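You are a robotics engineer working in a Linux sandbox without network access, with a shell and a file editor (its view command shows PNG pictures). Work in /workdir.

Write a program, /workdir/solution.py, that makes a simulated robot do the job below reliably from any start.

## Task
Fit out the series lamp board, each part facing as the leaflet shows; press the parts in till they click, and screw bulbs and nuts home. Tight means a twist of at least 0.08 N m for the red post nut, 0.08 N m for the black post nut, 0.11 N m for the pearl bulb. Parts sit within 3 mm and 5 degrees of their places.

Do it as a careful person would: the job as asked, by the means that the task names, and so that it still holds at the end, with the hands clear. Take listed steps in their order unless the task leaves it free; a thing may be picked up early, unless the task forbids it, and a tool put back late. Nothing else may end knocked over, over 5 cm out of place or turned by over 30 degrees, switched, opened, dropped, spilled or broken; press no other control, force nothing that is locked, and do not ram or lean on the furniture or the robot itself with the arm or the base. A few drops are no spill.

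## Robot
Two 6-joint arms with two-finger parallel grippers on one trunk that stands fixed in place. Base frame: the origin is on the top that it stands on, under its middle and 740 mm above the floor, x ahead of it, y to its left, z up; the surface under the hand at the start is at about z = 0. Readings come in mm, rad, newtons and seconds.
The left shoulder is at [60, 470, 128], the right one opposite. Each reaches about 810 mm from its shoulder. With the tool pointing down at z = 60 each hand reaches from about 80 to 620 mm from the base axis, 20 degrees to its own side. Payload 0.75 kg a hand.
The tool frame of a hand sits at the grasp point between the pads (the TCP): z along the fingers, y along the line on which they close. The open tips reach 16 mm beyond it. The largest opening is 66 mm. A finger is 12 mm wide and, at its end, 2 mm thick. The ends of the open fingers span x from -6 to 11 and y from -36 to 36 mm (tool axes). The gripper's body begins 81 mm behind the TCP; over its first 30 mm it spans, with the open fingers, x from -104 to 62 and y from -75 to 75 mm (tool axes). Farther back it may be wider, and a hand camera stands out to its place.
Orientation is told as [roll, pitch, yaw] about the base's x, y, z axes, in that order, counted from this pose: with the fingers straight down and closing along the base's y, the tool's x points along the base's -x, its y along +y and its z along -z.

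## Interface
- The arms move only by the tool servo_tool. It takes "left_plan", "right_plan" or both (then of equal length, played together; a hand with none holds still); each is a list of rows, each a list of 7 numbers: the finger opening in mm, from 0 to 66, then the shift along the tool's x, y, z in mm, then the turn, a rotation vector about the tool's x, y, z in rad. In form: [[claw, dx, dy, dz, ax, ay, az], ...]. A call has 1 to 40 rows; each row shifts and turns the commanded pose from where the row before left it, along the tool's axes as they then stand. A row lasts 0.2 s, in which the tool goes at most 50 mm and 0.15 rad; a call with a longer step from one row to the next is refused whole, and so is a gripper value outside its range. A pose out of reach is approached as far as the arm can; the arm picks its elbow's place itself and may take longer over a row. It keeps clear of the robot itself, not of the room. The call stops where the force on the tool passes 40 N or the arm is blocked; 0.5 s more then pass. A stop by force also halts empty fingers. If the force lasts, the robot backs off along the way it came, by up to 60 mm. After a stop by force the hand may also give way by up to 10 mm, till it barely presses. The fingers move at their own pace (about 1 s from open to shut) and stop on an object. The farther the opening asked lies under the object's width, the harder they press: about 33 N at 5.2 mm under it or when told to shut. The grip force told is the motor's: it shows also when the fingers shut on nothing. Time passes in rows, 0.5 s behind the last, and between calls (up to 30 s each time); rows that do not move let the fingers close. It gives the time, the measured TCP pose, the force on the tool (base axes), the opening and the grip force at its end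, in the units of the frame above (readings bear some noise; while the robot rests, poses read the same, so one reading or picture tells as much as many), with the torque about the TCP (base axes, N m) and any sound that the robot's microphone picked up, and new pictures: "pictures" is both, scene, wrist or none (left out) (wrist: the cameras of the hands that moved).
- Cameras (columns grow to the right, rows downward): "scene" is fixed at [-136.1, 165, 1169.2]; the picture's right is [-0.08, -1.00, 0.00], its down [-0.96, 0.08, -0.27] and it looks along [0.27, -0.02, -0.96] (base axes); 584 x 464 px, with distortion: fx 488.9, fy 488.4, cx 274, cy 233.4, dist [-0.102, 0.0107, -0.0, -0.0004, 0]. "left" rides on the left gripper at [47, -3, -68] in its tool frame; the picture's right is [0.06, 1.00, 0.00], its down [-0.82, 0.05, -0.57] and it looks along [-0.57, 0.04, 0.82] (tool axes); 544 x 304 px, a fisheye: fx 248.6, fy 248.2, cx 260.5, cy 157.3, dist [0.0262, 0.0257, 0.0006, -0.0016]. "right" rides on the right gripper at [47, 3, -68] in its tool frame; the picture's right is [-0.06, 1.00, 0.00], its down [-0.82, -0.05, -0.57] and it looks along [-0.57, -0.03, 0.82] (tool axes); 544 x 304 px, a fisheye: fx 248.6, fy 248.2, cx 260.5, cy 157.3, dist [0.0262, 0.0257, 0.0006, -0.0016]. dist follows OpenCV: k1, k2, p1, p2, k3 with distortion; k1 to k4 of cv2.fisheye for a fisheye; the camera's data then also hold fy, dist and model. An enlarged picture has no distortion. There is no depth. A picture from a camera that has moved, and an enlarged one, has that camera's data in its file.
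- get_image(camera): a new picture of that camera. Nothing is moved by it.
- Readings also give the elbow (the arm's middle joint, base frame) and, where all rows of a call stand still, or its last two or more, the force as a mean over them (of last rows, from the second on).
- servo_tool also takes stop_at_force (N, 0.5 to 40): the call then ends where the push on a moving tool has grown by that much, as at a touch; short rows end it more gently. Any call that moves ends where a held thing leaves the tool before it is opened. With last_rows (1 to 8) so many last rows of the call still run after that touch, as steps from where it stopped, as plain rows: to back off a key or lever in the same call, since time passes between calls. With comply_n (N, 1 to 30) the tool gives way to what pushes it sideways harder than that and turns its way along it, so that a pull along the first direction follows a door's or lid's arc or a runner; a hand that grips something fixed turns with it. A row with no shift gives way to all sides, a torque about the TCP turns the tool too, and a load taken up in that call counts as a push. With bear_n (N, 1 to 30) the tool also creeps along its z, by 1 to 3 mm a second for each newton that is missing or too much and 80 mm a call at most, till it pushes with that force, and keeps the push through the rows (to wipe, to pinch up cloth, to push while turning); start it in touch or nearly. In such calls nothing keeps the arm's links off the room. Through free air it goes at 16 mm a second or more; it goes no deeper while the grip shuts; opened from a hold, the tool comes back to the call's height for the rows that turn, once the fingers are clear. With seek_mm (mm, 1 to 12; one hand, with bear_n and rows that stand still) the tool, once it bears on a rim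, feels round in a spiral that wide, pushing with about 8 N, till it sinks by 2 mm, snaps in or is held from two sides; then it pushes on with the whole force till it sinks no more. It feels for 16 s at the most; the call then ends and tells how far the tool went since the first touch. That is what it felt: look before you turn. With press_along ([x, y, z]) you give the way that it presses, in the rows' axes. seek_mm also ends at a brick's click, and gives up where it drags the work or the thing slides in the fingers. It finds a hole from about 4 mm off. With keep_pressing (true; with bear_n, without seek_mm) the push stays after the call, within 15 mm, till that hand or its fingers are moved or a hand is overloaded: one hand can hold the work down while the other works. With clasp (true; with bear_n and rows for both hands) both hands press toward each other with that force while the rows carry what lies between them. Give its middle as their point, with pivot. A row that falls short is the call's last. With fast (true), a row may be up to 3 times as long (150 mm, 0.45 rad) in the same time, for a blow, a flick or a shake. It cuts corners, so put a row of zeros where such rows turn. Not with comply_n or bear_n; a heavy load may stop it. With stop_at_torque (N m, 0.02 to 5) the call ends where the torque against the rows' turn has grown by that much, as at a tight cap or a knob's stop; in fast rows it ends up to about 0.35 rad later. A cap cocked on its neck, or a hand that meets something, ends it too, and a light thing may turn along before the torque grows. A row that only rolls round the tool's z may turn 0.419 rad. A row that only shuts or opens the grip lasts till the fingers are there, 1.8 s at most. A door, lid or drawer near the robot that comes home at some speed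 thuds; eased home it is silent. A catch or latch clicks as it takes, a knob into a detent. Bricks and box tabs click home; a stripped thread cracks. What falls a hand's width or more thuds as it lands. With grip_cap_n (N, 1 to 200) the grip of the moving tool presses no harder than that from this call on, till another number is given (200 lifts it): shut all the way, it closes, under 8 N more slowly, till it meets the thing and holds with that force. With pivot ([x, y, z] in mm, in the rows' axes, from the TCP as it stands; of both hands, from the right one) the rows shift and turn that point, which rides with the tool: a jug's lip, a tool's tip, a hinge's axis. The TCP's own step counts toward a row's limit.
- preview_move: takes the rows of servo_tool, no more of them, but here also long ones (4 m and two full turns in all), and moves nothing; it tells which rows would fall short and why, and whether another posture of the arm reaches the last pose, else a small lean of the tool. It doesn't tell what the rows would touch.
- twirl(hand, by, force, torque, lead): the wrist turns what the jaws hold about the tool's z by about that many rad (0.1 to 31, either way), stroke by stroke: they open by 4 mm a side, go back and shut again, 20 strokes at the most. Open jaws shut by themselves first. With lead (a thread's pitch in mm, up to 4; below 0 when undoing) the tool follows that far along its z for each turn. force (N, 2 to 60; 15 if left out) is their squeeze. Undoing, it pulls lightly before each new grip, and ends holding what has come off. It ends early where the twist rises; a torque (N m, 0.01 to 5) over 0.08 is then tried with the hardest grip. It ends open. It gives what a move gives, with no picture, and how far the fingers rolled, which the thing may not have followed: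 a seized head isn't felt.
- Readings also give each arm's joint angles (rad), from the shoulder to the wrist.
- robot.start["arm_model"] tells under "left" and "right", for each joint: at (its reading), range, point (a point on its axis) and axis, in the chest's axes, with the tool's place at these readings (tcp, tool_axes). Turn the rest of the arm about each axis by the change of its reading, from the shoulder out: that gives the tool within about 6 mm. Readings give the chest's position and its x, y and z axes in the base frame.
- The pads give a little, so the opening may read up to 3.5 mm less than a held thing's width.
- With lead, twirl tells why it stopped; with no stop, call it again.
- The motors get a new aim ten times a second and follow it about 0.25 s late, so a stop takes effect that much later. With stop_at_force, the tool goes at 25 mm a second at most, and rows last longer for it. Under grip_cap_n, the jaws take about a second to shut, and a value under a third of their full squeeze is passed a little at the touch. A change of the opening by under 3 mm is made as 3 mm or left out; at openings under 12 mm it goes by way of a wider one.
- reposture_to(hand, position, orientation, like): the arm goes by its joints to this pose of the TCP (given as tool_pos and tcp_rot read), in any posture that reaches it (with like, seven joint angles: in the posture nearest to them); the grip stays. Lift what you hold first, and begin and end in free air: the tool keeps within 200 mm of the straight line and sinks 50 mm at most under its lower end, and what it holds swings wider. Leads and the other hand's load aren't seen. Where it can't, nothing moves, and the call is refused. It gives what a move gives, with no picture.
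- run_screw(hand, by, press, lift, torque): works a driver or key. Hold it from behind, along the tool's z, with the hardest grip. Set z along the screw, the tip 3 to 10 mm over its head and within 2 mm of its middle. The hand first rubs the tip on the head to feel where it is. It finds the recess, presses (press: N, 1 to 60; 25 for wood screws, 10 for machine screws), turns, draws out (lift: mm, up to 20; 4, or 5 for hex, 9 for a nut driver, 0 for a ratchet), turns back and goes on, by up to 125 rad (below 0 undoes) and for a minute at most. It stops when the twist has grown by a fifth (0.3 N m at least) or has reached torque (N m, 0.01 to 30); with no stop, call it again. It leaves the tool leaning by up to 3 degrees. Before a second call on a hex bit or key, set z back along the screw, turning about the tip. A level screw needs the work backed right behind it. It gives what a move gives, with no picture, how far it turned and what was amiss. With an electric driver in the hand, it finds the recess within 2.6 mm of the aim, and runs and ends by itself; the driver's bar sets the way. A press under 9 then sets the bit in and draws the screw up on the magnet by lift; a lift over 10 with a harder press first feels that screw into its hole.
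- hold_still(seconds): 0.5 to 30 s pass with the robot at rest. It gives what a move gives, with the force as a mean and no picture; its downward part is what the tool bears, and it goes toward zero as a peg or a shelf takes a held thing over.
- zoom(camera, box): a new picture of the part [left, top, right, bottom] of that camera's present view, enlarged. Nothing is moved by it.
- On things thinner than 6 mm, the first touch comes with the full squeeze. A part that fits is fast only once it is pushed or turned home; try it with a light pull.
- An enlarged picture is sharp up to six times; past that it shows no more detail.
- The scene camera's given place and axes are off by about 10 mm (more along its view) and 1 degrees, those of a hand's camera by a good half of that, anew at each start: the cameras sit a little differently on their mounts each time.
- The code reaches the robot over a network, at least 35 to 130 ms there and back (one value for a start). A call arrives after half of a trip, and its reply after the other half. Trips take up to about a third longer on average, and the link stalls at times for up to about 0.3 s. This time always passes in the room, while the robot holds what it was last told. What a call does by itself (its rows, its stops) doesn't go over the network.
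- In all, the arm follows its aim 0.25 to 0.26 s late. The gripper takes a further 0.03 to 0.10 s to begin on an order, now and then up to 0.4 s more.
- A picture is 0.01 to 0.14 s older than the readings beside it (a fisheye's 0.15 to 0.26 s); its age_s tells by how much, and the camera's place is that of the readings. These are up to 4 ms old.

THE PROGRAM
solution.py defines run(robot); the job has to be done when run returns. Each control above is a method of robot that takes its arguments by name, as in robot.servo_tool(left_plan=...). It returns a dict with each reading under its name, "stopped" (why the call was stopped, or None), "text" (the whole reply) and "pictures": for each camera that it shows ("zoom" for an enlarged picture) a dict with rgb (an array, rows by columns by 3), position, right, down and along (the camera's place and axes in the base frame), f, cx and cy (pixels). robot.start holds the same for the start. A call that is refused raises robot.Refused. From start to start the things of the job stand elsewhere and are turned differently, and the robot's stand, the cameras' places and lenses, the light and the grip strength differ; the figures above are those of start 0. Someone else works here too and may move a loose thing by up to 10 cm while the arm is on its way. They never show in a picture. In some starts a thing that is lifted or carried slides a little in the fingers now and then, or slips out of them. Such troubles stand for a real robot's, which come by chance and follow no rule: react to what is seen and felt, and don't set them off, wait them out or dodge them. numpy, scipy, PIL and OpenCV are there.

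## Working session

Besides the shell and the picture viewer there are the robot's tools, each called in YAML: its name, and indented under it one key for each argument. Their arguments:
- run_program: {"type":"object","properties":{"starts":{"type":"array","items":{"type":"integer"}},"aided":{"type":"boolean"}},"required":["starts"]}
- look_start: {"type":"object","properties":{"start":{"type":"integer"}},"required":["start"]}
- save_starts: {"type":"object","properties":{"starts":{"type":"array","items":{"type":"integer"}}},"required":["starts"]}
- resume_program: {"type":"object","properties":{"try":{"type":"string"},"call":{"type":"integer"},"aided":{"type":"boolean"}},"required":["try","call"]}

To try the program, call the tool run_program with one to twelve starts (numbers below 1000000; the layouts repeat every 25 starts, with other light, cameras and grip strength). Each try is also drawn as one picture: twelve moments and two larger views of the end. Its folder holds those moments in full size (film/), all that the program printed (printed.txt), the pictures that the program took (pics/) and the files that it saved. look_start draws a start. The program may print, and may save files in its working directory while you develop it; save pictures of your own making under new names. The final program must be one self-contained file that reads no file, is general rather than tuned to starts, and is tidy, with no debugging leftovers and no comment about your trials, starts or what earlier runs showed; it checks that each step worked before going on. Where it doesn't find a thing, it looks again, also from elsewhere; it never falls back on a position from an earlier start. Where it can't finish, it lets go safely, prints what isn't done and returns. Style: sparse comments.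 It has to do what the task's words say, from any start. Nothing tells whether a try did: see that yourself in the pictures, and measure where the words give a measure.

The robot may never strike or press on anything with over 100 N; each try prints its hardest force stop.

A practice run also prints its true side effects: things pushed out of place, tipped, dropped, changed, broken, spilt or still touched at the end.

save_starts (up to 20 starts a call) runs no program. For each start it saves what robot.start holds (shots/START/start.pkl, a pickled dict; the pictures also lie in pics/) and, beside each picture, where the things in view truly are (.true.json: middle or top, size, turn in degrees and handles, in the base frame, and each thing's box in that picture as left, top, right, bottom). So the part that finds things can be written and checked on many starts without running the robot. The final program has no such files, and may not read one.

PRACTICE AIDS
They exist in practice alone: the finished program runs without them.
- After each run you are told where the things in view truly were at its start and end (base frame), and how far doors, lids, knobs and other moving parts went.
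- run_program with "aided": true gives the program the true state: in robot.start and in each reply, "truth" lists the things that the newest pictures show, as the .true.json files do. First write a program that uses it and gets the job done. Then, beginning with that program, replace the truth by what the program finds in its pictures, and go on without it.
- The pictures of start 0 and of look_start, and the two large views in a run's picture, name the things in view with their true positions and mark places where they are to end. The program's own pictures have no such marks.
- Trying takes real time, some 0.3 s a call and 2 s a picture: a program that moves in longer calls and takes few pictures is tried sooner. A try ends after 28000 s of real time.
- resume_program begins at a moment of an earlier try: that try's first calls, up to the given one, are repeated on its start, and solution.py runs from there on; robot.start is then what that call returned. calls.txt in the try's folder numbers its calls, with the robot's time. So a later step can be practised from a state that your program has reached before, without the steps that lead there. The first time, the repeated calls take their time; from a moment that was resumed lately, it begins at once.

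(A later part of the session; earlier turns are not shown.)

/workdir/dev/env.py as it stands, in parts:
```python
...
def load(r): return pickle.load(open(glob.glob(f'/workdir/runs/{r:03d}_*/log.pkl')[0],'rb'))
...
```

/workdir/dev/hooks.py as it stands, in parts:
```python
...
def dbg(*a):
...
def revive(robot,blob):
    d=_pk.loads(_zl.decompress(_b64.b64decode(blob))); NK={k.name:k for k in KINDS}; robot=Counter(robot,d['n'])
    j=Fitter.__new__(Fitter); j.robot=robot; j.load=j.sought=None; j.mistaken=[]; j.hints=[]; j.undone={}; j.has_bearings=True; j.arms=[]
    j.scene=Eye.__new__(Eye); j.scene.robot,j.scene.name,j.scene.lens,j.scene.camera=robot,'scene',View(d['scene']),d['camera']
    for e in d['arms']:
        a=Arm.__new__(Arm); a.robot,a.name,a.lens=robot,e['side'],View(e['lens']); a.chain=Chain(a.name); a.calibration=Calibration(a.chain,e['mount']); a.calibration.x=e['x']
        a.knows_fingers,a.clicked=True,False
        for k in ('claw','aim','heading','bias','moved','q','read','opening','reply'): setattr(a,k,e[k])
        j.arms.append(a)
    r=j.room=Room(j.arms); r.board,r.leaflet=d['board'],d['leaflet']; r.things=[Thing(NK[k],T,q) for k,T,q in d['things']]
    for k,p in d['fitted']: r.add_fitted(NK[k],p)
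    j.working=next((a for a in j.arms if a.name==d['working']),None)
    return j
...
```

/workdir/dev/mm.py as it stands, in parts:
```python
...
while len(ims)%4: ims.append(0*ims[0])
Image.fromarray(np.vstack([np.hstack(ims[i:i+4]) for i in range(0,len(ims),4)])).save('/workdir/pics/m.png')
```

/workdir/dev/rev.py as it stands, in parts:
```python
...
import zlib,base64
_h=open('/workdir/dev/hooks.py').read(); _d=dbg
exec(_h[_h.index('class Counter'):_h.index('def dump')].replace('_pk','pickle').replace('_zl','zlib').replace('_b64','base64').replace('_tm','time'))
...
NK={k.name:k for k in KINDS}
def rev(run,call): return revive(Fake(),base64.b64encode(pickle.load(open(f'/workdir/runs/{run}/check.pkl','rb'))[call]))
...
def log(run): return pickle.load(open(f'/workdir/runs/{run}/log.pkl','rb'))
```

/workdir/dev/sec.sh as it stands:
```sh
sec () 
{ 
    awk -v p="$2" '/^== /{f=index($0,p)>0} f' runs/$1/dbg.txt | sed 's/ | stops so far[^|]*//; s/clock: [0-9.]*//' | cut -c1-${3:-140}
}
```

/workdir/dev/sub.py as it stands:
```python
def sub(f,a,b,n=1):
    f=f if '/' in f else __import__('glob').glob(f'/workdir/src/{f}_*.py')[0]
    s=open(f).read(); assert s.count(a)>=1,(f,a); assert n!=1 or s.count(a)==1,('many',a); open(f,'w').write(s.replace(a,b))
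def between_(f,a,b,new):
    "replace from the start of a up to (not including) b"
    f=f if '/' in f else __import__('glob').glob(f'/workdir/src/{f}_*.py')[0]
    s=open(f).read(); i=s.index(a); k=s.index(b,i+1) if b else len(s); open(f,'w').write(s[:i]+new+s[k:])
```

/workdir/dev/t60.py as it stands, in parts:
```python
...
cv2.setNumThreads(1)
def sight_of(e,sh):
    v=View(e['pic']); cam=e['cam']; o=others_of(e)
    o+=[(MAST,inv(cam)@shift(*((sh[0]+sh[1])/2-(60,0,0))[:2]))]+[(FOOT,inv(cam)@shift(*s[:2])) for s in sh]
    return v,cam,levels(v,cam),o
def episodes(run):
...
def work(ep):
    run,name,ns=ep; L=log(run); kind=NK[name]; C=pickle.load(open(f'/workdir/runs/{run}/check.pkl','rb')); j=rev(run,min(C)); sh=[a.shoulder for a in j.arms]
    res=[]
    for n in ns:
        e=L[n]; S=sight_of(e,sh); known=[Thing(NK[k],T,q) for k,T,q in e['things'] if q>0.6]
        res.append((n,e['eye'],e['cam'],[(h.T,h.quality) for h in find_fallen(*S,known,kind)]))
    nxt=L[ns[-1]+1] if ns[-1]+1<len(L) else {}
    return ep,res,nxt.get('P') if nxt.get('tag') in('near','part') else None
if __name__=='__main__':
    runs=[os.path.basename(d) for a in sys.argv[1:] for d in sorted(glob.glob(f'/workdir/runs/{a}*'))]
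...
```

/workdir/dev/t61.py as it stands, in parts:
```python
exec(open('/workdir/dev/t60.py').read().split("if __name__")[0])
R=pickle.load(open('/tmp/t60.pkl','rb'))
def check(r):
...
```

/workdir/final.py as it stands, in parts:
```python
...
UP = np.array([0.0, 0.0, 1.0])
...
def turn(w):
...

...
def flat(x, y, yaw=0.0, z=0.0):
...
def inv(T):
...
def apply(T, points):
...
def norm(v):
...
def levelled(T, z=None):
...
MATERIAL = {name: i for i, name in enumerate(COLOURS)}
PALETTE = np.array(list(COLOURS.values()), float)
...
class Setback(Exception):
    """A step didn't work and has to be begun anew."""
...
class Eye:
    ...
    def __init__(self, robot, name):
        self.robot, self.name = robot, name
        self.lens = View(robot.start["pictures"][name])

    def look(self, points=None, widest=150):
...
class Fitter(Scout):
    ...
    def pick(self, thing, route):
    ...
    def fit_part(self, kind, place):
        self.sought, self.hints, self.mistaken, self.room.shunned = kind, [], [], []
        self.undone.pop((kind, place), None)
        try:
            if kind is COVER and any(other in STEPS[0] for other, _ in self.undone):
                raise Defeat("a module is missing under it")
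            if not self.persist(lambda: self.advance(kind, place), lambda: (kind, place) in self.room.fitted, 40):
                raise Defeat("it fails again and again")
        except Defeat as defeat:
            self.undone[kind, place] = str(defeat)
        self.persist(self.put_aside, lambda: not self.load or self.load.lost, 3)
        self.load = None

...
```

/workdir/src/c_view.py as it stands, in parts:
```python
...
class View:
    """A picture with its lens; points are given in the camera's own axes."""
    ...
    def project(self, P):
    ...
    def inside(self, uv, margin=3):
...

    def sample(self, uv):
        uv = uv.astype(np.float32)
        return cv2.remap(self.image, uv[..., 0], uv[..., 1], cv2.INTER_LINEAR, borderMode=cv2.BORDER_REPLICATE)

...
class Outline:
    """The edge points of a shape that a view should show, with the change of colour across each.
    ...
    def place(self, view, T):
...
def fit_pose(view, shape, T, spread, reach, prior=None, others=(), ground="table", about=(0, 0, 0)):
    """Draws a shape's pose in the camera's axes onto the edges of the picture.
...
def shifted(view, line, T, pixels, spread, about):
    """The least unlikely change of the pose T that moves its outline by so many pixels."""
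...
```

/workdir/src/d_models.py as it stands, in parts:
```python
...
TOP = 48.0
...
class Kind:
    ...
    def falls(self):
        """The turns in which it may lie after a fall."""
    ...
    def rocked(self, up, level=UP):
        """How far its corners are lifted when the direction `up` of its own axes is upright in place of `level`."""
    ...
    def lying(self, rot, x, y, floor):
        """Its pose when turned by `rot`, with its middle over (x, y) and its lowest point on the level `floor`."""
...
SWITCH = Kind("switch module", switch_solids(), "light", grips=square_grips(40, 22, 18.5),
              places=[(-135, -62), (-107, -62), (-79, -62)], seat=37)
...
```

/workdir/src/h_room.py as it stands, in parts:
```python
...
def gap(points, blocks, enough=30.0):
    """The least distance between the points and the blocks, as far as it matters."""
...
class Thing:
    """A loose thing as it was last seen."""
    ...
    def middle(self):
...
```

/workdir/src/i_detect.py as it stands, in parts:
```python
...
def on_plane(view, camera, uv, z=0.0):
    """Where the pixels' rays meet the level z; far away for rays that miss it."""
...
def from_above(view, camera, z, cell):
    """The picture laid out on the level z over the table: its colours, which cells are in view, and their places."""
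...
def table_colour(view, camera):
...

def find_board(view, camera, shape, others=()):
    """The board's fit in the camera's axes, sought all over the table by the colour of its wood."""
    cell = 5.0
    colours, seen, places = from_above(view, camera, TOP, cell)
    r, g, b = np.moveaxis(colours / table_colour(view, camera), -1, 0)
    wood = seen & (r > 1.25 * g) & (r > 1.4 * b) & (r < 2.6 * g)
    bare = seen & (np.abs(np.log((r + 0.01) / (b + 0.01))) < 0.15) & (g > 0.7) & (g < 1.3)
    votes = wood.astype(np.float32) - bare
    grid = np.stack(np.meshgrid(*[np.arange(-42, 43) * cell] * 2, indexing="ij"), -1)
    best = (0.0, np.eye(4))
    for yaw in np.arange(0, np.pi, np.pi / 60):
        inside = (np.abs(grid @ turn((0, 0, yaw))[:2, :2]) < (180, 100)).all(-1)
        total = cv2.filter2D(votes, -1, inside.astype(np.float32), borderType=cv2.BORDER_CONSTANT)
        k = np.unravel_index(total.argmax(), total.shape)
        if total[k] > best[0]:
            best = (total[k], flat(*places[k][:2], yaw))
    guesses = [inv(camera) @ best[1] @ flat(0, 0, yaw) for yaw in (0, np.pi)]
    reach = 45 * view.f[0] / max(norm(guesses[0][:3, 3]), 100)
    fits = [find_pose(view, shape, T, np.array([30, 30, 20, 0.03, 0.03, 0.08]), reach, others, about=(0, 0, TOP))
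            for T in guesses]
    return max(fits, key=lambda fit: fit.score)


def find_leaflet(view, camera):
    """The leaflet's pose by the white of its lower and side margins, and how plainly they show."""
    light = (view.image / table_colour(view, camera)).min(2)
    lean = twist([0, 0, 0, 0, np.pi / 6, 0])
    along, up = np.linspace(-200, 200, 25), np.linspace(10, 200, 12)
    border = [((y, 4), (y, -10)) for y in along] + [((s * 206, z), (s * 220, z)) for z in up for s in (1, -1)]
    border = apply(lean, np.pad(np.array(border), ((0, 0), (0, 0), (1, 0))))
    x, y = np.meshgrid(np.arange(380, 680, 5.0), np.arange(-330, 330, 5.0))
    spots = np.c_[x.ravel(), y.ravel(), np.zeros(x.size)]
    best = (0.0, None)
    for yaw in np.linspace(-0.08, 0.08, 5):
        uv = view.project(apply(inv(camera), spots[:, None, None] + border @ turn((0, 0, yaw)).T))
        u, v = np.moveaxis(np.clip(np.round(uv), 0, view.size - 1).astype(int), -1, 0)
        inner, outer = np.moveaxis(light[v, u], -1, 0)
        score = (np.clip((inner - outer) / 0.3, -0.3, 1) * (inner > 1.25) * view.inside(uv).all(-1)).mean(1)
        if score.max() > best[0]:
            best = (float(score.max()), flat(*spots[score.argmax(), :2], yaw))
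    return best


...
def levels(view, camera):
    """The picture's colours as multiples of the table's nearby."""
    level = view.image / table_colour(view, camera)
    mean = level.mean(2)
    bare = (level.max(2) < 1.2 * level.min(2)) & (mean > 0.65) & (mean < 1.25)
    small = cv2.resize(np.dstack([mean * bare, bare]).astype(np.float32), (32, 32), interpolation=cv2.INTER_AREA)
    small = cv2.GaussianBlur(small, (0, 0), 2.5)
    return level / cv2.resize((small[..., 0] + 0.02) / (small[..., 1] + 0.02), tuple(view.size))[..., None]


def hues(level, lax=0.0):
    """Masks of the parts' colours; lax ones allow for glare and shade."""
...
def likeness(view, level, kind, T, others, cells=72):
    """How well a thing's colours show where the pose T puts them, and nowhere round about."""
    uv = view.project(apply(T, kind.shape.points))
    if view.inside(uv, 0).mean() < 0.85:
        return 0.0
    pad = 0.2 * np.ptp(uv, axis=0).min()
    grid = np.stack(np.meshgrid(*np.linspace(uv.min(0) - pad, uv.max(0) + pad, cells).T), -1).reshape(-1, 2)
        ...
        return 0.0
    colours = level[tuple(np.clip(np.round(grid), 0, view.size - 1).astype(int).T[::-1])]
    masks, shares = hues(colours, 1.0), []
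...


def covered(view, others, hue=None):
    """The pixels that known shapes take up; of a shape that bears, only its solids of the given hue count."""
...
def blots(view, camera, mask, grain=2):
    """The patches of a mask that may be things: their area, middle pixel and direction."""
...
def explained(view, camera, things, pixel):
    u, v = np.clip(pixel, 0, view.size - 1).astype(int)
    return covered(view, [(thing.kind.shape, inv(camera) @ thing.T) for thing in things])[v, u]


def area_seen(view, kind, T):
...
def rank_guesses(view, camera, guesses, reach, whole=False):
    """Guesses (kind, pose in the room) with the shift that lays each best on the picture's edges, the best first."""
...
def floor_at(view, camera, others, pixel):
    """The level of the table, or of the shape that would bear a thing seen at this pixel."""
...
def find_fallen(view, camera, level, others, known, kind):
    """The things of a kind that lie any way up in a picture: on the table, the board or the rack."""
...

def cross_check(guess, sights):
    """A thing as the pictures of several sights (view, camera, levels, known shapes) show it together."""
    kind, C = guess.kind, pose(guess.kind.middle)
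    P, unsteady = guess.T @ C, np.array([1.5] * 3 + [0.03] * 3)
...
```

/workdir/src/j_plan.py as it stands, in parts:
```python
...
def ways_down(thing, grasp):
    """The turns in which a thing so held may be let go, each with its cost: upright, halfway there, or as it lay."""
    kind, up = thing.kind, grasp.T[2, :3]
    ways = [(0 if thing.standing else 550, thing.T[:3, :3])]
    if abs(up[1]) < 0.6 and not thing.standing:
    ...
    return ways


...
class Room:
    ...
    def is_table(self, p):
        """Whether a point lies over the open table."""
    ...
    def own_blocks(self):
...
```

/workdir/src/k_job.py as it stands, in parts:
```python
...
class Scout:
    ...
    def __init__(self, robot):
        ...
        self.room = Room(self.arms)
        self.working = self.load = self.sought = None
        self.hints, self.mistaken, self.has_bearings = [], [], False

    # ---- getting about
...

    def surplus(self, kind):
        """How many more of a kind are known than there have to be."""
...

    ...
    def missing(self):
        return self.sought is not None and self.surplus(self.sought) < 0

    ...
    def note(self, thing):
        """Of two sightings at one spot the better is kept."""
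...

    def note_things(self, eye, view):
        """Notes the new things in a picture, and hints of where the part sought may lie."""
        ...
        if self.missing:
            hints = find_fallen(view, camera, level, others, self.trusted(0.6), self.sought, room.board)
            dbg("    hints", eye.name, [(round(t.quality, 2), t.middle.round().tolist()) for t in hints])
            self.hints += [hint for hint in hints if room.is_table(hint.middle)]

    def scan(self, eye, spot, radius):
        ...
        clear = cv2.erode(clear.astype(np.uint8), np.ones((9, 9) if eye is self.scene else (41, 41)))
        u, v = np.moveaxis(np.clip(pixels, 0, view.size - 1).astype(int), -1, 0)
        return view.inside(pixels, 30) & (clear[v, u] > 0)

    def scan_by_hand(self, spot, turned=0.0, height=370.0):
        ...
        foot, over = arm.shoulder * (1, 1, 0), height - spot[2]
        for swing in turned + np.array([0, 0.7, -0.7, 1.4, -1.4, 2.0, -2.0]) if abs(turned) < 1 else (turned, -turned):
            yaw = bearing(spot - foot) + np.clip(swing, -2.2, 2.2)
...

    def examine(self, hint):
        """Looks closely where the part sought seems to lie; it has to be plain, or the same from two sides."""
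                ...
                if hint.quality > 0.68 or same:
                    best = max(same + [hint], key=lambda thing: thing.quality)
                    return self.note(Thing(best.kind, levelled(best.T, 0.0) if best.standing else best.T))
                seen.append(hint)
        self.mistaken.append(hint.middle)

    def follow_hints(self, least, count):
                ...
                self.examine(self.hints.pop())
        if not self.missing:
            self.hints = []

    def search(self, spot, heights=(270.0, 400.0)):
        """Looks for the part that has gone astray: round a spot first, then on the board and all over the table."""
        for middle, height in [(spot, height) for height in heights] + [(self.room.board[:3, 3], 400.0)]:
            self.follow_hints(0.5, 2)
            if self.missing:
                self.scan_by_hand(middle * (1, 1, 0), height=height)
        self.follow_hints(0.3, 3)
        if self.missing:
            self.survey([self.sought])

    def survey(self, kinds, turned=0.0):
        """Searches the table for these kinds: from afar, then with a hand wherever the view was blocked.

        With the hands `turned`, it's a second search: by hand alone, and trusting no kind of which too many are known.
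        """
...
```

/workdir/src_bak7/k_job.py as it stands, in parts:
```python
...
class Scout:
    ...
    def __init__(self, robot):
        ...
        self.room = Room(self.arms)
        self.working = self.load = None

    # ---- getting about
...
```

```bash
cd /workdir && cat > dev/t62.py <<'E'
# t62.py RUN KIND n n ...: hints of each picture drawn
exec(open('/workdir/dev/t60.py').read().split("if __name__")[0])
def drawn(S,things,tag,size=400,crop=None):
    v,cam,lev,o=S; im=cv2.resize(v.rgb,None,fx=2,fy=2)
    for t in things:
        T=inv(cam)@t.T; l=Outline(v,t.kind.whole,T,o)
        if len(l):
            l.place(v,T)
            for u in l.uv: cv2.circle(im,tuple(((u+0.5)*2).astype(int)),1,(255,0,255),-1)
    if crop is not None:
        c=v.project(apply(inv(cam),crop))*2; h=int(110*v.f[0]/norm(cam[:3,3]-crop)); im=cv2.getRectSubPix(im,(2*h,2*h),tuple(map(float,c)))
    im=cv2.resize(im,(size,size),interpolation=cv2.INTER_AREA); cv2.putText(im,tag+' '+' '.join('%.2f'%t.quality for t in things),(5,18),0,0.55,(255,255,0),2); return im
def sheet(ims,n=4):
    while len(ims)%n: ims.append(0*ims[0])
    Image.fromarray(np.vstack([np.hstack(ims[i:i+n]) for i in range(0,len(ims),n)])).save('/workdir/pics/m.png')
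def sights(run,ns):
    L=log(run); C=pickle.load(open(f'/workdir/runs/{run}/check.pkl','rb')); sh=[a.shoulder for a in rev(run,min(C)).arms]
    return [(n,sight_of(L[n],sh),[Thing(NK[k],T,q) for k,T,q in L[n]['things'] if q>0.6]) for n in ns]
if __name__=='__main__':
    ims=[]
    for a in sys.argv[1:]:
        run,name,ns,*c=a.split(':'); crop=np.array(eval(c[0]),float) if c else None
        for n,S,known in sights(run,map(int,ns.split(','))):
            hs=find_fallen(*S,known,NK[name]); ims.append(drawn(S,hs,str(n),crop=crop))
    sheet(ims)
E
python3 dev/t62.py "040_start10:switch module:34,35,36,37:326,5,72" "040_start14:ammeter:85,86,93,94" "040_start8:black nut:124,125,126,129:234,-101,57"
```

```text
(no output)
```

View /workdir/pics/m.png

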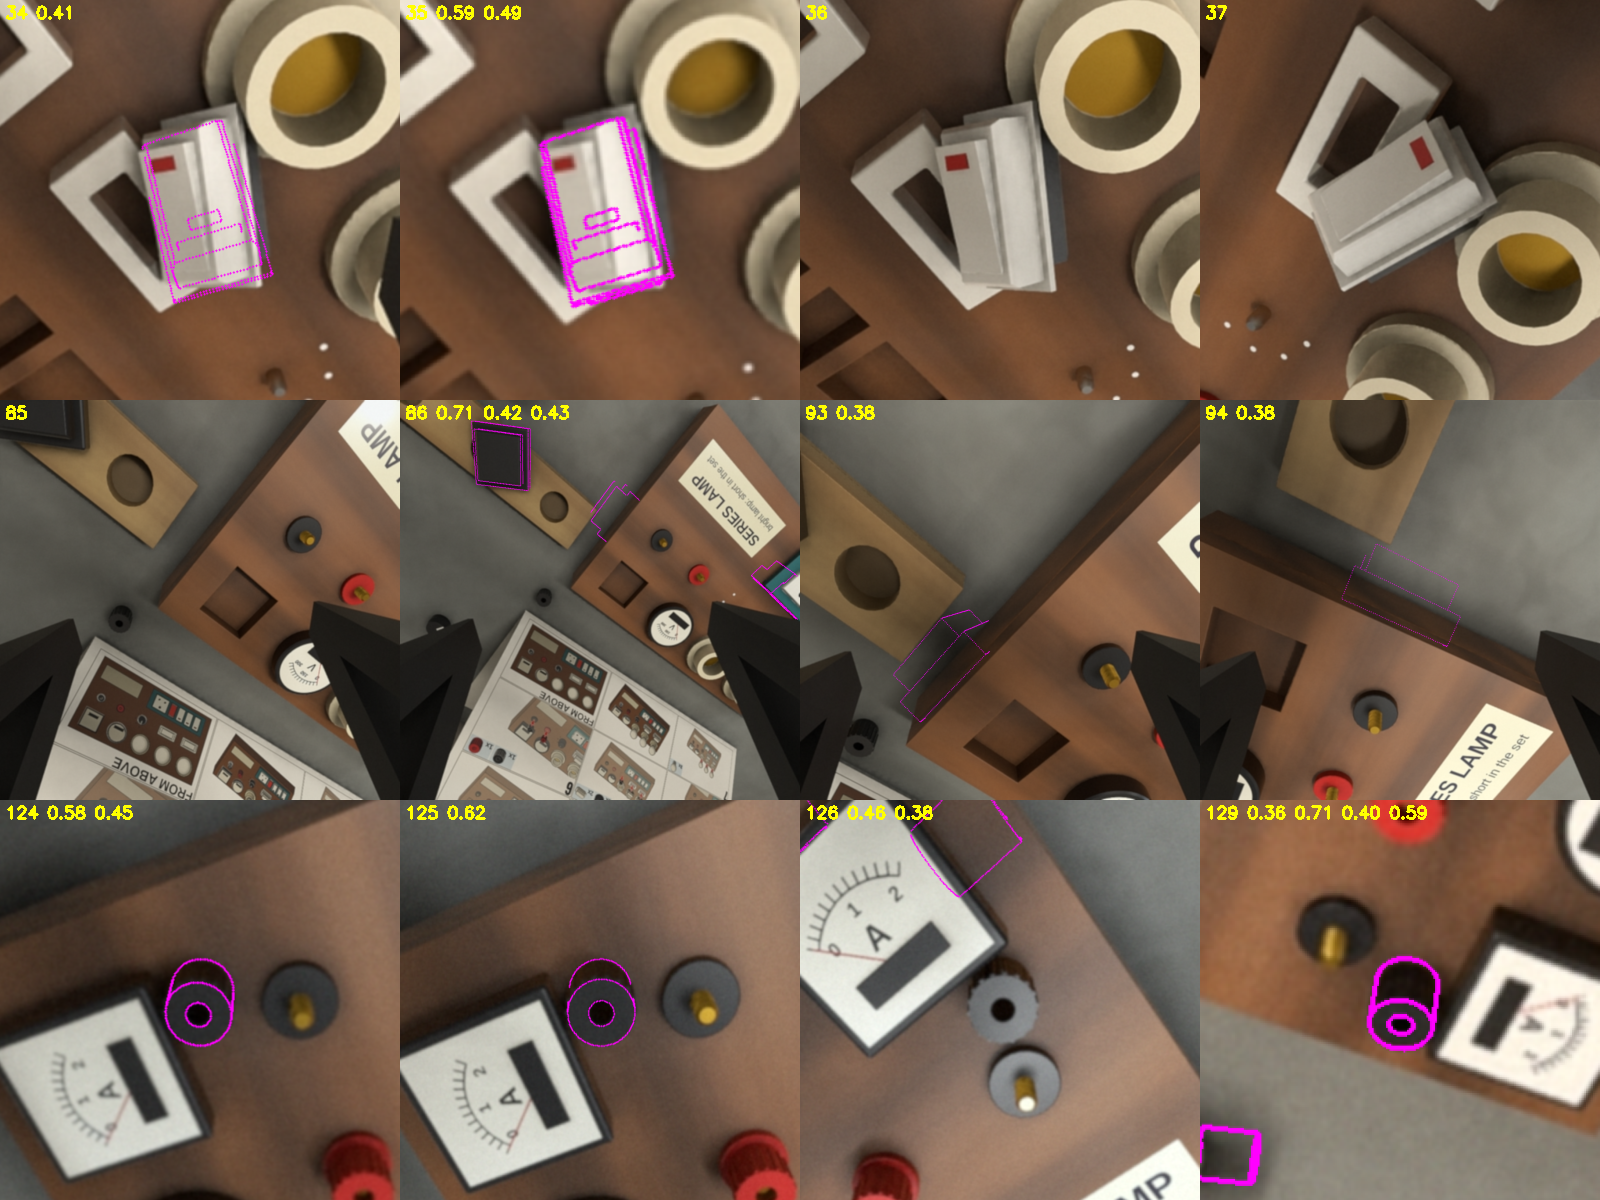

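```bash
cd /workdir && cat > /tmp/t.py <<'E'
exec(open('/workdir/dev/t62.py').read().split("if __name__=='__main__':\n    ims")[0])
kind=SWITCH; ims=[]
for n,S,known in sights('040_start10',[34,35,36,37]):
    view,camera,level,others=S
    grain = max(2, round(3 * view.f[0] / camera[2, 3]))
    others = others + [(thing.kind.shape, inv(camera) @ thing.T) for thing in known]
    free = ~ndimage.binary_dilation(covered(view, others, 'light'), iterations=max(grain // 2, 1))
    for area,pixel,_ in blots(view, camera, hues(level)['light'] & free, grain):
        floor=floor_at(view,camera,others,pixel); x,y,_=on_plane(view, camera, pixel, floor + 0.6 * kind.size.min())[0]
        print(n,'patch',round(x),round(y),floor,round(area/area_seen(view, kind, inv(camera) @ flat(x, y, 0, floor)),2))
    x,y,floor=324,5,TOP+6
    t0=time.time()
    guesses = [(kind, kind.lying(rot, x, y, floor)) for rot in kind.falls()]
    spread, things = np.array([10, 10, 10, 0.25, 0.25, 0.25]), []
    for r,(sc, _, T, line, pixels, coarse) in enumerate(rank_guesses(view, camera, guesses, 0.3 * kind.size.max() + 4, True)[:80]):
        start = shifted(view, line, T, pixels, spread * [1, 1, 1, 0.1, 0.1, 0.1], kind.middle)
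        fit = fit_pose(view, kind.whole, start, spread, 3.0 * coarse + 2, T, others, about=kind.middle)
        if fit.score > 0.3:
            lk=likeness(view, level, kind, fit.T, others); t=Thing(kind,camera@fit.T,fit.score*(0.2+0.8*lk)); things.append((t,r,fit.score,lk))
    things.sort(key=lambda e:-e[0].quality)
    print(n,time.time()-t0,[(round(t.quality,2),r,round(s,2),round(l,2),t.middle.round().tolist(),t.T[2,:3].round(1).tolist()) for t,r,s,l in things[:3]])
    ims+=[drawn(S,[t[0]],str(n),crop=np.array([326,5,72.])) for t in things[:2]]
sheet(ims)
E
python3 /tmp/t.py
```

```text
34 patch 324 17 48.0 0.7
34 4.4776482582092285 [(0.47, 74, 0.47, 1.0, [327.0, 7.0, 75.0], [-0.1, 0.1, -1.0]), (0.46, 1, 0.46, 1.0, [325.0, 6.0, 74.0], [-0.1, -1.0, 0.0]), (0.46, 41, 0.46, 1.0, [325.0, 6.0, 74.0], [-0.1, -1.0, 0.0])]
35 patch 561 313 0.0 0.92
35 patch 322 17 48.0 0.55
35 3.8968076705932617 [(0.59, 1, 0.59, 1.0, [326.0, 5.0, 79.0], [-0.1, 0.8, 0.6]), (0.59, 15, 0.59, 1.0, [326.0, 5.0, 79.0], [-0.1, 0.8, 0.6]), (0.5, 58, 0.5, 1.0, [325.0, 3.0, 77.0], [-1.0, -0.2, -0.1])]
36 4.103101491928101 [(0.56, 43, 0.63, 0.87, [319.0, 12.0, 55.0], [0.6, 0.8, -0.0]), (0.54, 74, 0.54, 1.0, [323.0, 22.0, 51.0], [-1.0, 0.3, -0.0]), (0.54, 29, 0.58, 0.91, [318.0, 11.0, 69.0], [0.9, -0.4, -0.0])]
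37 patch 326 29 48.0 0.11
37 3.810208320617676 [(0.25, 18, 0.39, 0.55, [326.0, 6.0, 72.0], [1.0, -0.1, -0.3]), (0.16, 15, 0.43, 0.22, [326.0, 6.0, 73.0], [0.5, -0.4, 0.8]), (0.13, 70, 0.31, 0.28, [324.0, -10.0, 91.0], [0.1, 0.7, 0.7])]
```

View /workdir/pics/m.png

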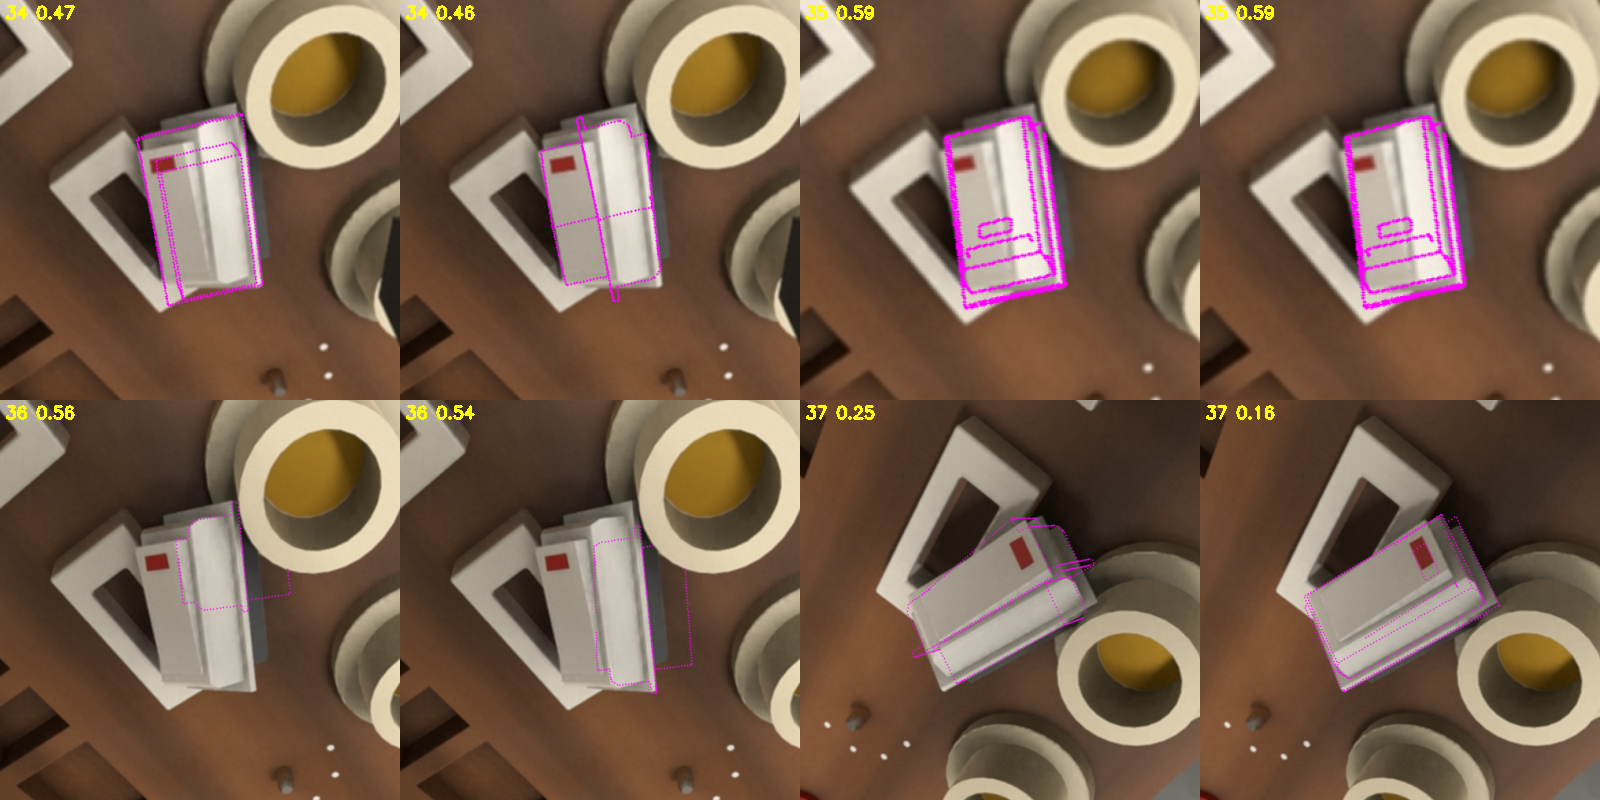

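```bash
cd /workdir && . dev/sec.sh; sec 040_start1 "pilot" 160 | sed -n '/FORCED/,$p' | grep "route\|grip\|down\|seen\|SETB\|HALT\|held\|near" | head -34; echo; sec 040_start4 "black nut" 160 | sed -n '/FORCED/,$p' | grep "route\|grip\|down\|seen\|SETB\|HALT\|held\|near" | head -22; grep -h -B7 "passed its limit" runs/040_start[14]/dbg.txt | grep "route\|limit\|==" | cut -c1-200
```

```text
  SETBACK forced drop 
    seen voltmeter 0.64 [136.51 -30.37   0.  ] 179.40 tilt 0.00
    seen voltmeter 0.64 [136.45 -30.48   0.  ] 179.42 tilt 0.00
    seen pilot lamp module 1.00 [ 15.26 201.26  15.32] -115.00 tilt 102.01
  route left rescue [ 25.23 211.21] 550.90 lean 0.00 w 40 d 4.00 at [ 15.26 201.26] -115.00 end tilt 102.01 0.00
    near 79 0.55 [ 0.64 -0.59 -0.76 -0.3  -0.18  0.15]
    grip 44.70 40 33.00
    held 80 0.55 0.55 [ 0.33  0.16  0.5   0.06 -0.21  0.46]
    down [ 25.28 210.45  15.34] 0.07 101.56
    seen pilot lamp module 1.00 [ 23.79 209.91  15.32] -114.49 tilt 102.01
  route left rescue [ 25.13 211.26] 550.91 lean 0.00 w 40 d 4.00 at [ 23.79 209.91] -114.49 end tilt 102.01 0.00
    near 86 0.54 [ 0.58 -0.53 -0.65 -0.4  -0.25  0.25]
    grip 44.70 40 33.20
    held 87 0.55 0.55 [ 0.48  0.14  0.31  0.11 -0.2   0.53]
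    down [ 24.8  210.08  15.22] -0.15 101.91
    seen pilot lamp module 1.00 [ 23.55 209.52  15.32] -114.07 tilt 102.01
  route left rescue [ 25.04 211.3 ] 550.89 lean 0.00 w 40 d 4.00 at [ 23.55 209.52] -114.07 end tilt 102.01 0.00
    near 93 0.53 [ 0.3  -0.21 -0.73 -0.39 -0.21  0.3 ]
    grip 44.70 40 32.40
    held 94 0.54 0.54 [ 0.78  0.21  0.29  0.24 -0.17  0.55]
    down [ 24.88 211.13  15.36] 0.02 101.82
    seen pilot lamp module 1.00 [ 23.44 210.54  15.32] -113.57 tilt 102.01
  route left rescue [ 24.95 231.34] 550.85 lean 0.00 w 40 d 4.00 at [ 23.44 210.54] -113.57 end tilt 102.01 0.00
    near 100 0.53 [ 0.35 -0.34 -0.63 -0.21 -0.14  0.29]
    grip 44.80 40 32.60
    held 101 0.54 0.54 [-1.54 -0.34  1.4   0.33 -0.99  0.47]
    down [ 24.76 230.48  13.21] -2.08 101.80
    seen pilot lamp module 1.00 [ 24.33 230.84  15.32] -113.14 tilt 102.01
  route left rescue [ 15.55 220.  ] 176.12 lean 0.50 w 40 d 4.00 at [ 24.33 230.84] -113.14 end tilt 20.59 0.92
    near 107 0.52 [ 0.37 -0.47 -0.51 -0.2   1.63 -0.54]
    grip 44.70 40 33.60
    held 108 0.77 0.77 [ 0.44  0.25  0.82 -0.24  0.49  0.37]
    down [ 15.78 219.43   3.15] -0.18 19.92
    seen pilot lamp module 0.76 [ 14.5 219.2   0. ] 179.58 tilt 0.00

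  SETBACK forced drop 
    seen black nut 1.00 [ 349.25 -298.4     8.38] 80.22 tilt 89.94
  route right rescue [ 291.12 -298.47] 647.19 lean -0.30 w 16.80 d 5 at [ 349.25 -298.4 ] 80.22 end tilt 89.94 0.30
    near 132 0.30 [ 1.64 -1.73  1.97  1.7   2.15  0.7 ]
    grip 15.00 16.80 33.10
    held 133 0.69 0.69 [-0.   -0.25 -0.72  0.11  0.79  0.37]
      HALT | stopped in row 2 (right hand): the force on the tool passed its limit at 43 N (the readings are from after the stop); the commanded pose is now the
  SETBACK stopped in row 2 (right hand): the force on the tool passed its limit at 43 N (the readings are from after the stop); the commanded pose is now the me
    held 134 0.69 0.69 [-0.02 -0.    0.01  0.01  0.12  0.05]
    down [ 291.33 -298.64    7.15] -1.24 89.33
    seen black nut 1.00 [ 307.61 -302.75    8.38] -101.10 tilt 90.00
  route right rescue [ 138.11 -200.  ] 93.83 lean 0.50 w 16.80 d 5 at [ 307.61 -302.75] -101.10 end tilt 12.12 0.86
    near 141 0.33 [-3.49 -6.86  1.15  0.6   1.78  0.08]
      HALT | stopped in row 2 (right hand): the force on the tool passed its limit at 44 N (the readings are from after the stop); the commanded pose is now the
    seen black nut 1.00 [ 306.92 -302.67    8.38] -97.55 tilt 90.01
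  SETBACK stopped in row 2 (right hand): the force on the tool passed its limit at 44 N (the readings are from after the stop); the commanded pose is now the me
  route right rescue [ 302.81 -300.  ] 101.51 lean -0.60 w 16.80 d 5 at [ 306.92 -302.67] -97.55 end tilt 18.17 0.65
    near 144 0.42 [-1.31 -0.82 -0.95 -1.39 -1.86 -0.55]
    grip 15.00 16.80 32.80
    held 145 0.81 0.81 [ 0.36 -0.07 -0.6  -0.13  1.19 -0.19]
    down [ 302.47 -299.99    0.88] -1.70 17.93
    seen black nut 0.65 [ 301.78 -300.2     0.  ] 76.79 tilt 0.00
      HALT clock: 228.8 | stops so far: 1, the hardest at 41 N | stopped in row 2 (left hand): the force on the tool passed its limit at 41 N (the readings are from after the stop); the commanded pose
  SETBACK stopped in row 2 (left hand): the force on the tool passed its limit at 41 N (the readings are from after the stop); the commanded pose is now the measured one 
      HALT clock: 1025.3 | stops so far: 1, the hardest at 43 N | stopped in row 2 (right hand): the force on the tool passed its limit at 43 N (the readings are from after the stop); the commanded po
  SETBACK stopped in row 2 (right hand): the force on the tool passed its limit at 43 N (the readings are from after the stop); the commanded pose is now the measured one 
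  route right rescue [ 138.11 -200.  ] 93.83 lean 0.50 w 16.80 d 5 at [ 307.61 -302.75] -101.10 end tilt 12.12 0.86
      HALT clock: 1081.6 | stops so far: 2, the hardest at 44 N | stopped in row 2 (right hand): the force on the tool passed its limit at 44 N (the readings are from after the stop); the commanded po
  SETBACK stopped in row 2 (right hand): the force on the tool passed its limit at 44 N (the readings are from after the stop); the commanded pose is now the measured one 
```

```bash
cd /workdir && cat > /tmp/t.py <<'E'
exec(open('/workdir/dev/rev.py').read())
L=log('040_start10')
for eye in ('left','right','scene'):
    print(eye,[(n,int(table_colour(View(e['pic']),e['cam'])[1])) for n,e in enumerate(L) if e['tag']=='scan' and e['eye']==eye][:34])
E
python3 /tmp/t.py; grep -n "levels(\|table_colour(" src/*.py | cut -c1-190; sed -n '/def survey/,$p' src/k_job.py; sed -n '/def choose/,/def home_in/p' src/l_work.py
```

```text
left [(25, 106), (38, 98), (39, 85), (40, 83), (51, 132), (54, 104), (57, 144), (58, 126), (59, 102), (60, 103), (62, 83), (63, 116), (66, 112), (67, 103), (68, 115), (69, 154), (70, 120), (71, 115), (72, 158), (73, 105), (74, 101), (75, 79), (76, 83), (78, 96), (98, 122), (102, 115), (104, 144), (105, 110), (106, 104), (108, 97), (110, 78), (111, 100), (112, 101), (113, 116)]
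right [(20, 123), (31, 124), (34, 119), (35, 115), (36, 151), (37, 138), (49, 113), (50, 137), (52, 107), (53, 109), (55, 129), (56, 94), (61, 102), (64, 123), (65, 129), (84, 112), (96, 104), (97, 114), (99, 110), (100, 105), (101, 116), (103, 98), (107, 124), (109, 113), (114, 126), (115, 121), (120, 131), (121, 121), (124, 128), (125, 102), (129, 114), (135, 108), (137, 131), (138, 123)]
scene [(11, 117), (12, 114), (13, 116), (14, 112), (15, 99), (16, 101), (17, 108), (18, 103), (41, 105), (42, 114), (43, 116), (44, 113), (45, 99), (46, 102), (47, 108), (48, 103), (88, 106), (89, 114), (90, 116), (91, 113), (92, 99), (93, 102), (94, 109), (95, 103)]
src/i_detect.py:21:def table_colour(view, camera):
src/i_detect.py:32:    r, g, b = np.moveaxis(colours / table_colour(view, camera), -1, 0)
src/i_detect.py:53:    light = (view.image / table_colour(view, camera)).min(2)
src/i_detect.py:76:def levels(view, camera):
src/i_detect.py:78:    level = view.image / table_colour(view, camera)
src/k_job.py:186:        level = levels(view, camera)
src/k_job.py:202:            level = levels(view, eye.camera)
src/l_work.py:95:        seen = identify(view, arm.camera, levels(view, arm.camera), self.fixed_shapes(arm), [(thing.kind, thing.T)], 16)
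    def survey(self, kinds, turned=0.0):
        """Searches the table for these kinds: from afar, then with a hand wherever the view was blocked.

        With the hands `turned`, it's a second search: by hand alone, and trusting no kind of which too many are known.
        """
        self.make_way(None)
        if turned:
            self.mistaken = []
            self.room.things = [thing for thing in self.room.things if self.surplus(thing.kind) <= 0]
        cells = CELLS.reshape(-1, 3)
        unseen = np.min([block.distance(cells) for block in self.room.blocks() + self.room.own_blocks()], 0) > 12
        unseen &= np.min([np.linalg.norm(cells - arm.shoulder, axis=1) for arm in self.arms], 0) < 660
        unseen = unseen.reshape(CELLS.shape[:2])
        for x in (120, 460):
            for y in (-470, -160, 160, 470):
                if self.lacking(kinds) and not turned:
                    unseen &= ~self.scan(self.scene, (x, y, 0), 200)
        for thing in self.room.things:
            unseen &= thing.block().distance(cells).reshape(unseen.shape) > 20
        for _ in range(20):
            self.follow_hints(0.5, 2)
            dbg("  lacking", [k.name for k in self.lacking(kinds)], unseen.sum())
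            if not (self.lacking(kinds) and unseen.any()):
                break
            crowd = ndimage.gaussian_filter(unseen.astype(float), 3.0, mode="constant") * unseen
            spot = cells[crowd.argmax()]
            unseen &= ~self.scan_by_hand(spot, turned) & (np.linalg.norm(CELLS - spot, axis=2) > 45)
        self.follow_hints(0.3, 6)


    def choose(self, kind, place):
        """The part to take next for a place, and the way to carry it."""
        room = self.room
        for turned in (0.0, 0.9, -0.9):
            if not any(thing.kind is kind for thing in room.things):
                self.survey([kind], turned)
        left = sum((kind, spot) not in room.fitted for spot in kind.places)
        things = sorted((thing for thing in room.things if thing.kind is kind), key=lambda thing: -thing.quality)[:left]
        if not things:
            raise Defeat("it is nowhere to be seen")
        for thing, route in self.offers(things, place):
            arm, T = route.arm, thing.T @ route.grasp.T
            near_self = gap(apply(T, hand_points(route.grasp.opening)), room.own_blocks(), 32.0) < 32
            self.make_way(arm)
            if not near_self or arm.can_go(shift(z=160) @ T, arm.raised(T, 50), T):
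                dbg("  route", arm.name, route.purpose, route.goal[:2, 3], route.cost, "lean", route.grasp.lean,
                    "w", route.grasp.width, "d", route.grasp.depth, "at", thing.T[:2, 3], yaw_of(thing.T) * 57.3,
                    "end tilt", np.degrees(np.arccos(min(route.goal[2, 2], 1))), tilt_of(route.goal @ route.grasp.T))
                return thing, route
        room.things = [thing for thing in room.things if thing.kind is not kind]
        raise Setback("there is no way to bring it to its place")

    # ---- picking up

    def recognise(self, arm, thing):
        """Looks from above whether a thing is still about where it was, and what stands round it."""
        view = arm.look(around(thing.middle, 40 + thing.kind.size.max() / 2))
        seen = identify(view, arm.camera, levels(view, arm.camera), self.fixed_shapes(arm), [(thing.kind, thing.T)], 16)
        n = keep("part", view, kind=thing.kind.name, cam=arm.camera, P=thing.T, T=seen and seen.fit.T, op=arm.opening,
                 mount=arm.calibration.mount(), board=self.room.board, leaflet=self.room.leaflet)
        dbg("    part", n, *((seen.quality, seen.fit.score, deg(untwist(inv(thing.T) @ seen.T))) if seen else ()))
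        glaring = seen and thing.kind.hue == "dark" and seen.fit.score > 0.42
        if not (seen and (seen.quality > 0.3 or glaring) and abs(seen.T[2, 3]) < 10):
            self.room.things.remove(thing)
            self.note_things(arm, view)
            self.search(thing.middle, (400.0,))
            raise Setback("it isn't where it was")
        thing.T, thing.quality = levelled(seen.T, 0.0), 1.0
        self.note_things(arm, view)
        return levelled(seen.T)

    def home_in(self, thing, route):
```

```bash
cd /workdir && cp src_bak11/c_view.py src_bak11/f_calib.py src/ && python3 - <<'E'
exec(open('dev/sub.py').read())
between_('i','\n\ndef cross_check',None,'')
between_('i','def table_colour','def find_board','''def table_colour(view, camera, hidden=None, usual=PALETTE[MATERIAL["table"]]):
    colours, seen, places = from_above(view, camera, 0.0, 8.0)
    if hidden is not None:
        seen[seen] = ~view.pick(hidden, view.project(apply(inv(camera), places[seen])))
    colours = colours[seen]
    grey = colours[(colours.max(1) < 1.45 * colours.min(1)) & (colours.mean(1) > 55) & (colours.mean(1) < 200)]
    return np.median(grey, 0) if len(grey) > 20 else usual


''')
between_('i','def levels','    small = cv2.resize(np.dstack','''def levels(view, table, hidden):
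    """The picture's colours as multiples of the table's nearby."""
    level = view.image / table
    mean = level.mean(2)
    bare = (level.max(2) < 1.2 * level.min(2)) & (mean > 0.65) & (mean < 1.25) & ~hidden
''')
sub('c','''    def sample(self, uv):''','''    def pick(self, layer, uv):
        """The values of a layer as large as the picture at the nearest pixels."""
        u, v = np.moveaxis(np.clip(np.round(uv), 0, self.size - 1).astype(int), -1, 0)
        return layer[v, u]

    def sample(self, uv):''')
sub('i','''        u, v = np.moveaxis(np.clip(np.round(uv), 0, view.size - 1).astype(int), -1, 0)
        inner, outer = np.moveaxis(light[v, u], -1, 0)
''','''        inner, outer = np.moveaxis(view.pick(light, uv), -1, 0)
''')
sub('i',"level[tuple(np.clip(np.round(grid), 0, view.size - 1).astype(int).T[::-1])]","view.pick(level, grid)")
sub('i','''    u, v = np.clip(pixel, 0, view.size - 1).astype(int)
    return covered(view, [(thing.kind.shape, inv(camera) @ thing.T) for thing in things])[v, u]
''','''    return view.pick(covered(view, [(thing.kind.shape, inv(camera) @ thing.T) for thing in things]), pixel)
''')
sub('k','''        u, v = np.moveaxis(np.clip(pixels, 0, view.size - 1).astype(int), -1, 0)
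        return view.inside(pixels, 30) & (clear[v, u] > 0)
''','''        return view.inside(pixels, 30) & (view.pick(clear, pixels) > 0)
''')
sub('g','''        self.lens = View(robot.start["pictures"][name])
''','''        self.lens, self.table = View(robot.start["pictures"][name]), PALETTE[MATERIAL["table"]]
''')
sub('k','''    def note_things(self, eye, view):''','''    def levels(self, eye, view):
        """A picture's colours as multiples of the table's; where the board hides that, it is taken to look as before."""
        hidden = covered(view, [(self.room.shape, inv(eye.camera) @ self.room.board)])
        eye.table = table_colour(view, eye.camera, hidden, eye.table)
        return levels(view, eye.table, hidden)

    def note_things(self, eye, view):''')
sub('k',"        level = levels(view, camera)\n","        level = self.levels(eye, view)\n")
sub('k','''            level = levels(view, eye.camera)
            clear &= (np.abs(level - 0.98) < 0.2).all(2)
''','''            clear &= (np.abs(self.levels(eye, view) - 0.98) < 0.2).all(2)
''')
sub('l',"levels(view, arm.camera)","self.levels(arm, view)")
sub('k',"self.sought, room.board)","self.sought)")
sub('k','''            self.hints += [hint for hint in hints if room.is_table(hint.middle)]
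''','''            hints = [hint for hint in hints if room.is_table(hint.middle)]
            self.hints, self.sightings = self.hints + hints, self.sightings + hints
''')
sub('k','''        self.hints, self.mistaken, self.has_bearings = [], [], False
''','''        self.has_bearings = False
        self.seek(None)
''')
sub('k',"        self.working = self.load = self.sought = None\n","        self.working = self.load = None\n")
sub('k','''    def surplus(self, kind):''','''    def seek(self, kind):
        self.sought, self.hints, self.sightings, self.mistaken, self.room.shunned = kind, [], [], [], []
        self.guesses = self.dead_ends = 0

    def surplus(self, kind):''')
sub('l',"        self.sought, self.hints, self.mistaken, self.room.shunned = kind, [], [], []\n","        self.seek(kind)\n")
sub('k','''        if not self.missing:
            self.hints = []
''','''        if not self.missing:
            self.hints, self.sightings = [], []

    def guess(self):
        """Takes the part sought to lie where it has seemed to lie again and again."""
        def votes(hint):
            return sum(other.quality for other in self.sightings if norm(other.middle - hint.middle) < 12)

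        blocks = self.room.blocks() + self.room.own_blocks()
        likely = [hint for hint in self.sightings
                  if hint.quality > 0.5 and votes(hint) > 1.3 and gap(hint.middle[None], blocks) > 2]
        if self.missing and likely and self.guesses < 3:
            best = max(likely, key=lambda hint: votes(hint) + 2 * hint.quality)
            dbg("  GUESS", best.middle, best.quality, votes(best))
            self.guesses += 1
            self.accept(best)
''')
sub('k','''                    best = max(same + [hint], key=lambda thing: thing.quality)
                    return self.note(Thing(best.kind, levelled(best.T, 0.0) if best.standing else best.T))
''','''                    return self.accept(max(same + [hint], key=lambda thing: thing.quality))
''')
sub('k','''    def examine(self, hint):''','''    def accept(self, hint):
        self.note(Thing(hint.kind, levelled(hint.T, 0.0) if hint.standing else hint.T))

    def examine(self, hint):''')
sub('k','''        self.follow_hints(0.3, 6)
''','''        self.follow_hints(0.3, 6)
        self.guess()
''')
sub('k',"else (turned, -turned):","else (turned, -turned / 2):")
sub('l','''        raise Setback("there is no way to bring it to its place")
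''','''        self.dead_ends += 1
        raise (Setback if self.dead_ends < 4 else Defeat)("there is no way to bring it to its place")
''')
sub('l','''        glaring = seen and''','''        if seen and seen.fit.score > 0.55 and thing.kind.rocked(seen.T[2, :3]) > 18:
            thing.T, thing.quality = seen.T, 1.0
            raise Setback("it lies aslant")
        glaring = seen and''')
sub('j','''    """The turns in which a thing so held may be let go, each with its cost: upright, halfway there, or as it lay."""''',
 '''    """The turns in which a thing so held may be let go, each with its cost: upright, halfway there, or swung round."""''')
sub('j',"    ways = [(0 if thing.standing else 550, thing.T[:3, :3])]","    ways = [(0, thing.T[:3, :3]) if thing.standing else (550, turn(UP * np.pi / 2) @ thing.T[:3, :3])]")
E
grep -n "def examine" -A22 src/k_job.py; python3 - <<'E'
s=open('/workdir/dev/hooks.py').read()
s=s.replace("j.load=j.sought=None; j.mistaken=[]; j.hints=[]; j.undone={}","j.load=None; j.undone={}").replace("    j.working=next(","    j.seek(None)\n    for e in j.arms+[j.scene]: e.table=PALETTE[0]\n    j.working=next(")
open('/workdir/dev/hooks.py','w').write(s)
s=open('/workdir/dev/t60.py').read()
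s=s.replace("    return v,cam,levels(v,cam),o","    hid=covered(v,o[:1]); _tab[e['eye']]=table_colour(v,cam,hid,_tab.get(e['eye'],PALETTE[0]))\n    return v,cam,levels(v,_tab[e['eye']],hid),o").replace("def sight_of","_tab={}\ndef sight_of")
open('/workdir/dev/t60.py','w').write(s)
E
python3 dev/t62.py "040_start10:switch module:34,35,36,37:326,5,72" "040_start1:fuse carrier:163,164,165,166:343,215,77" "040_start5:switch module:38,39,40:293,5,61"
```

```text
240:    def examine(self, hint):
241-        """Looks closely where the part sought seems to lie; it has to be plain, or the same from two sides."""
242-        seen = []
243-        for k, turned in enumerate((0.0, 1.3, -1.3)):
244-            earlier = list(self.hints)
245-            self.scan_by_hand(hint.middle, turned, hint.floor + 190 + 0.4 * hint.kind.size[0])
246-            near = [new for new in self.hints[len(earlier):] if norm(new.middle - hint.middle) < 40]
247-            self.hints = earlier + [new for new in self.hints[len(earlier):] if new.quality > 0.55 and new not in near]
248-            if not self.missing or (k and not seen and not near):
249-                break
250-            if near:
251-                hint = max(near, key=lambda new: new.quality)
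252-                same = [old for old in seen
253-                        if norm(old.middle - hint.middle) < 8 and abs(old.T[:3, 2] @ hint.T[:3, 2]) > 0.9]
254-                if hint.quality > 0.68 or same:
255-                    return self.accept(max(same + [hint], key=lambda thing: thing.quality))
256-                seen.append(hint)
257-        self.mistaken.append(hint.middle)
258-
259-    def follow_hints(self, least, count):
260-        for _ in range(count):
261-            self.hints = [hint for hint in self.hints if all(norm(hint.middle - spot) > 18 for spot in self.mistaken)]
262-            self.hints.sort(key=lambda hint: hint.quality)
```

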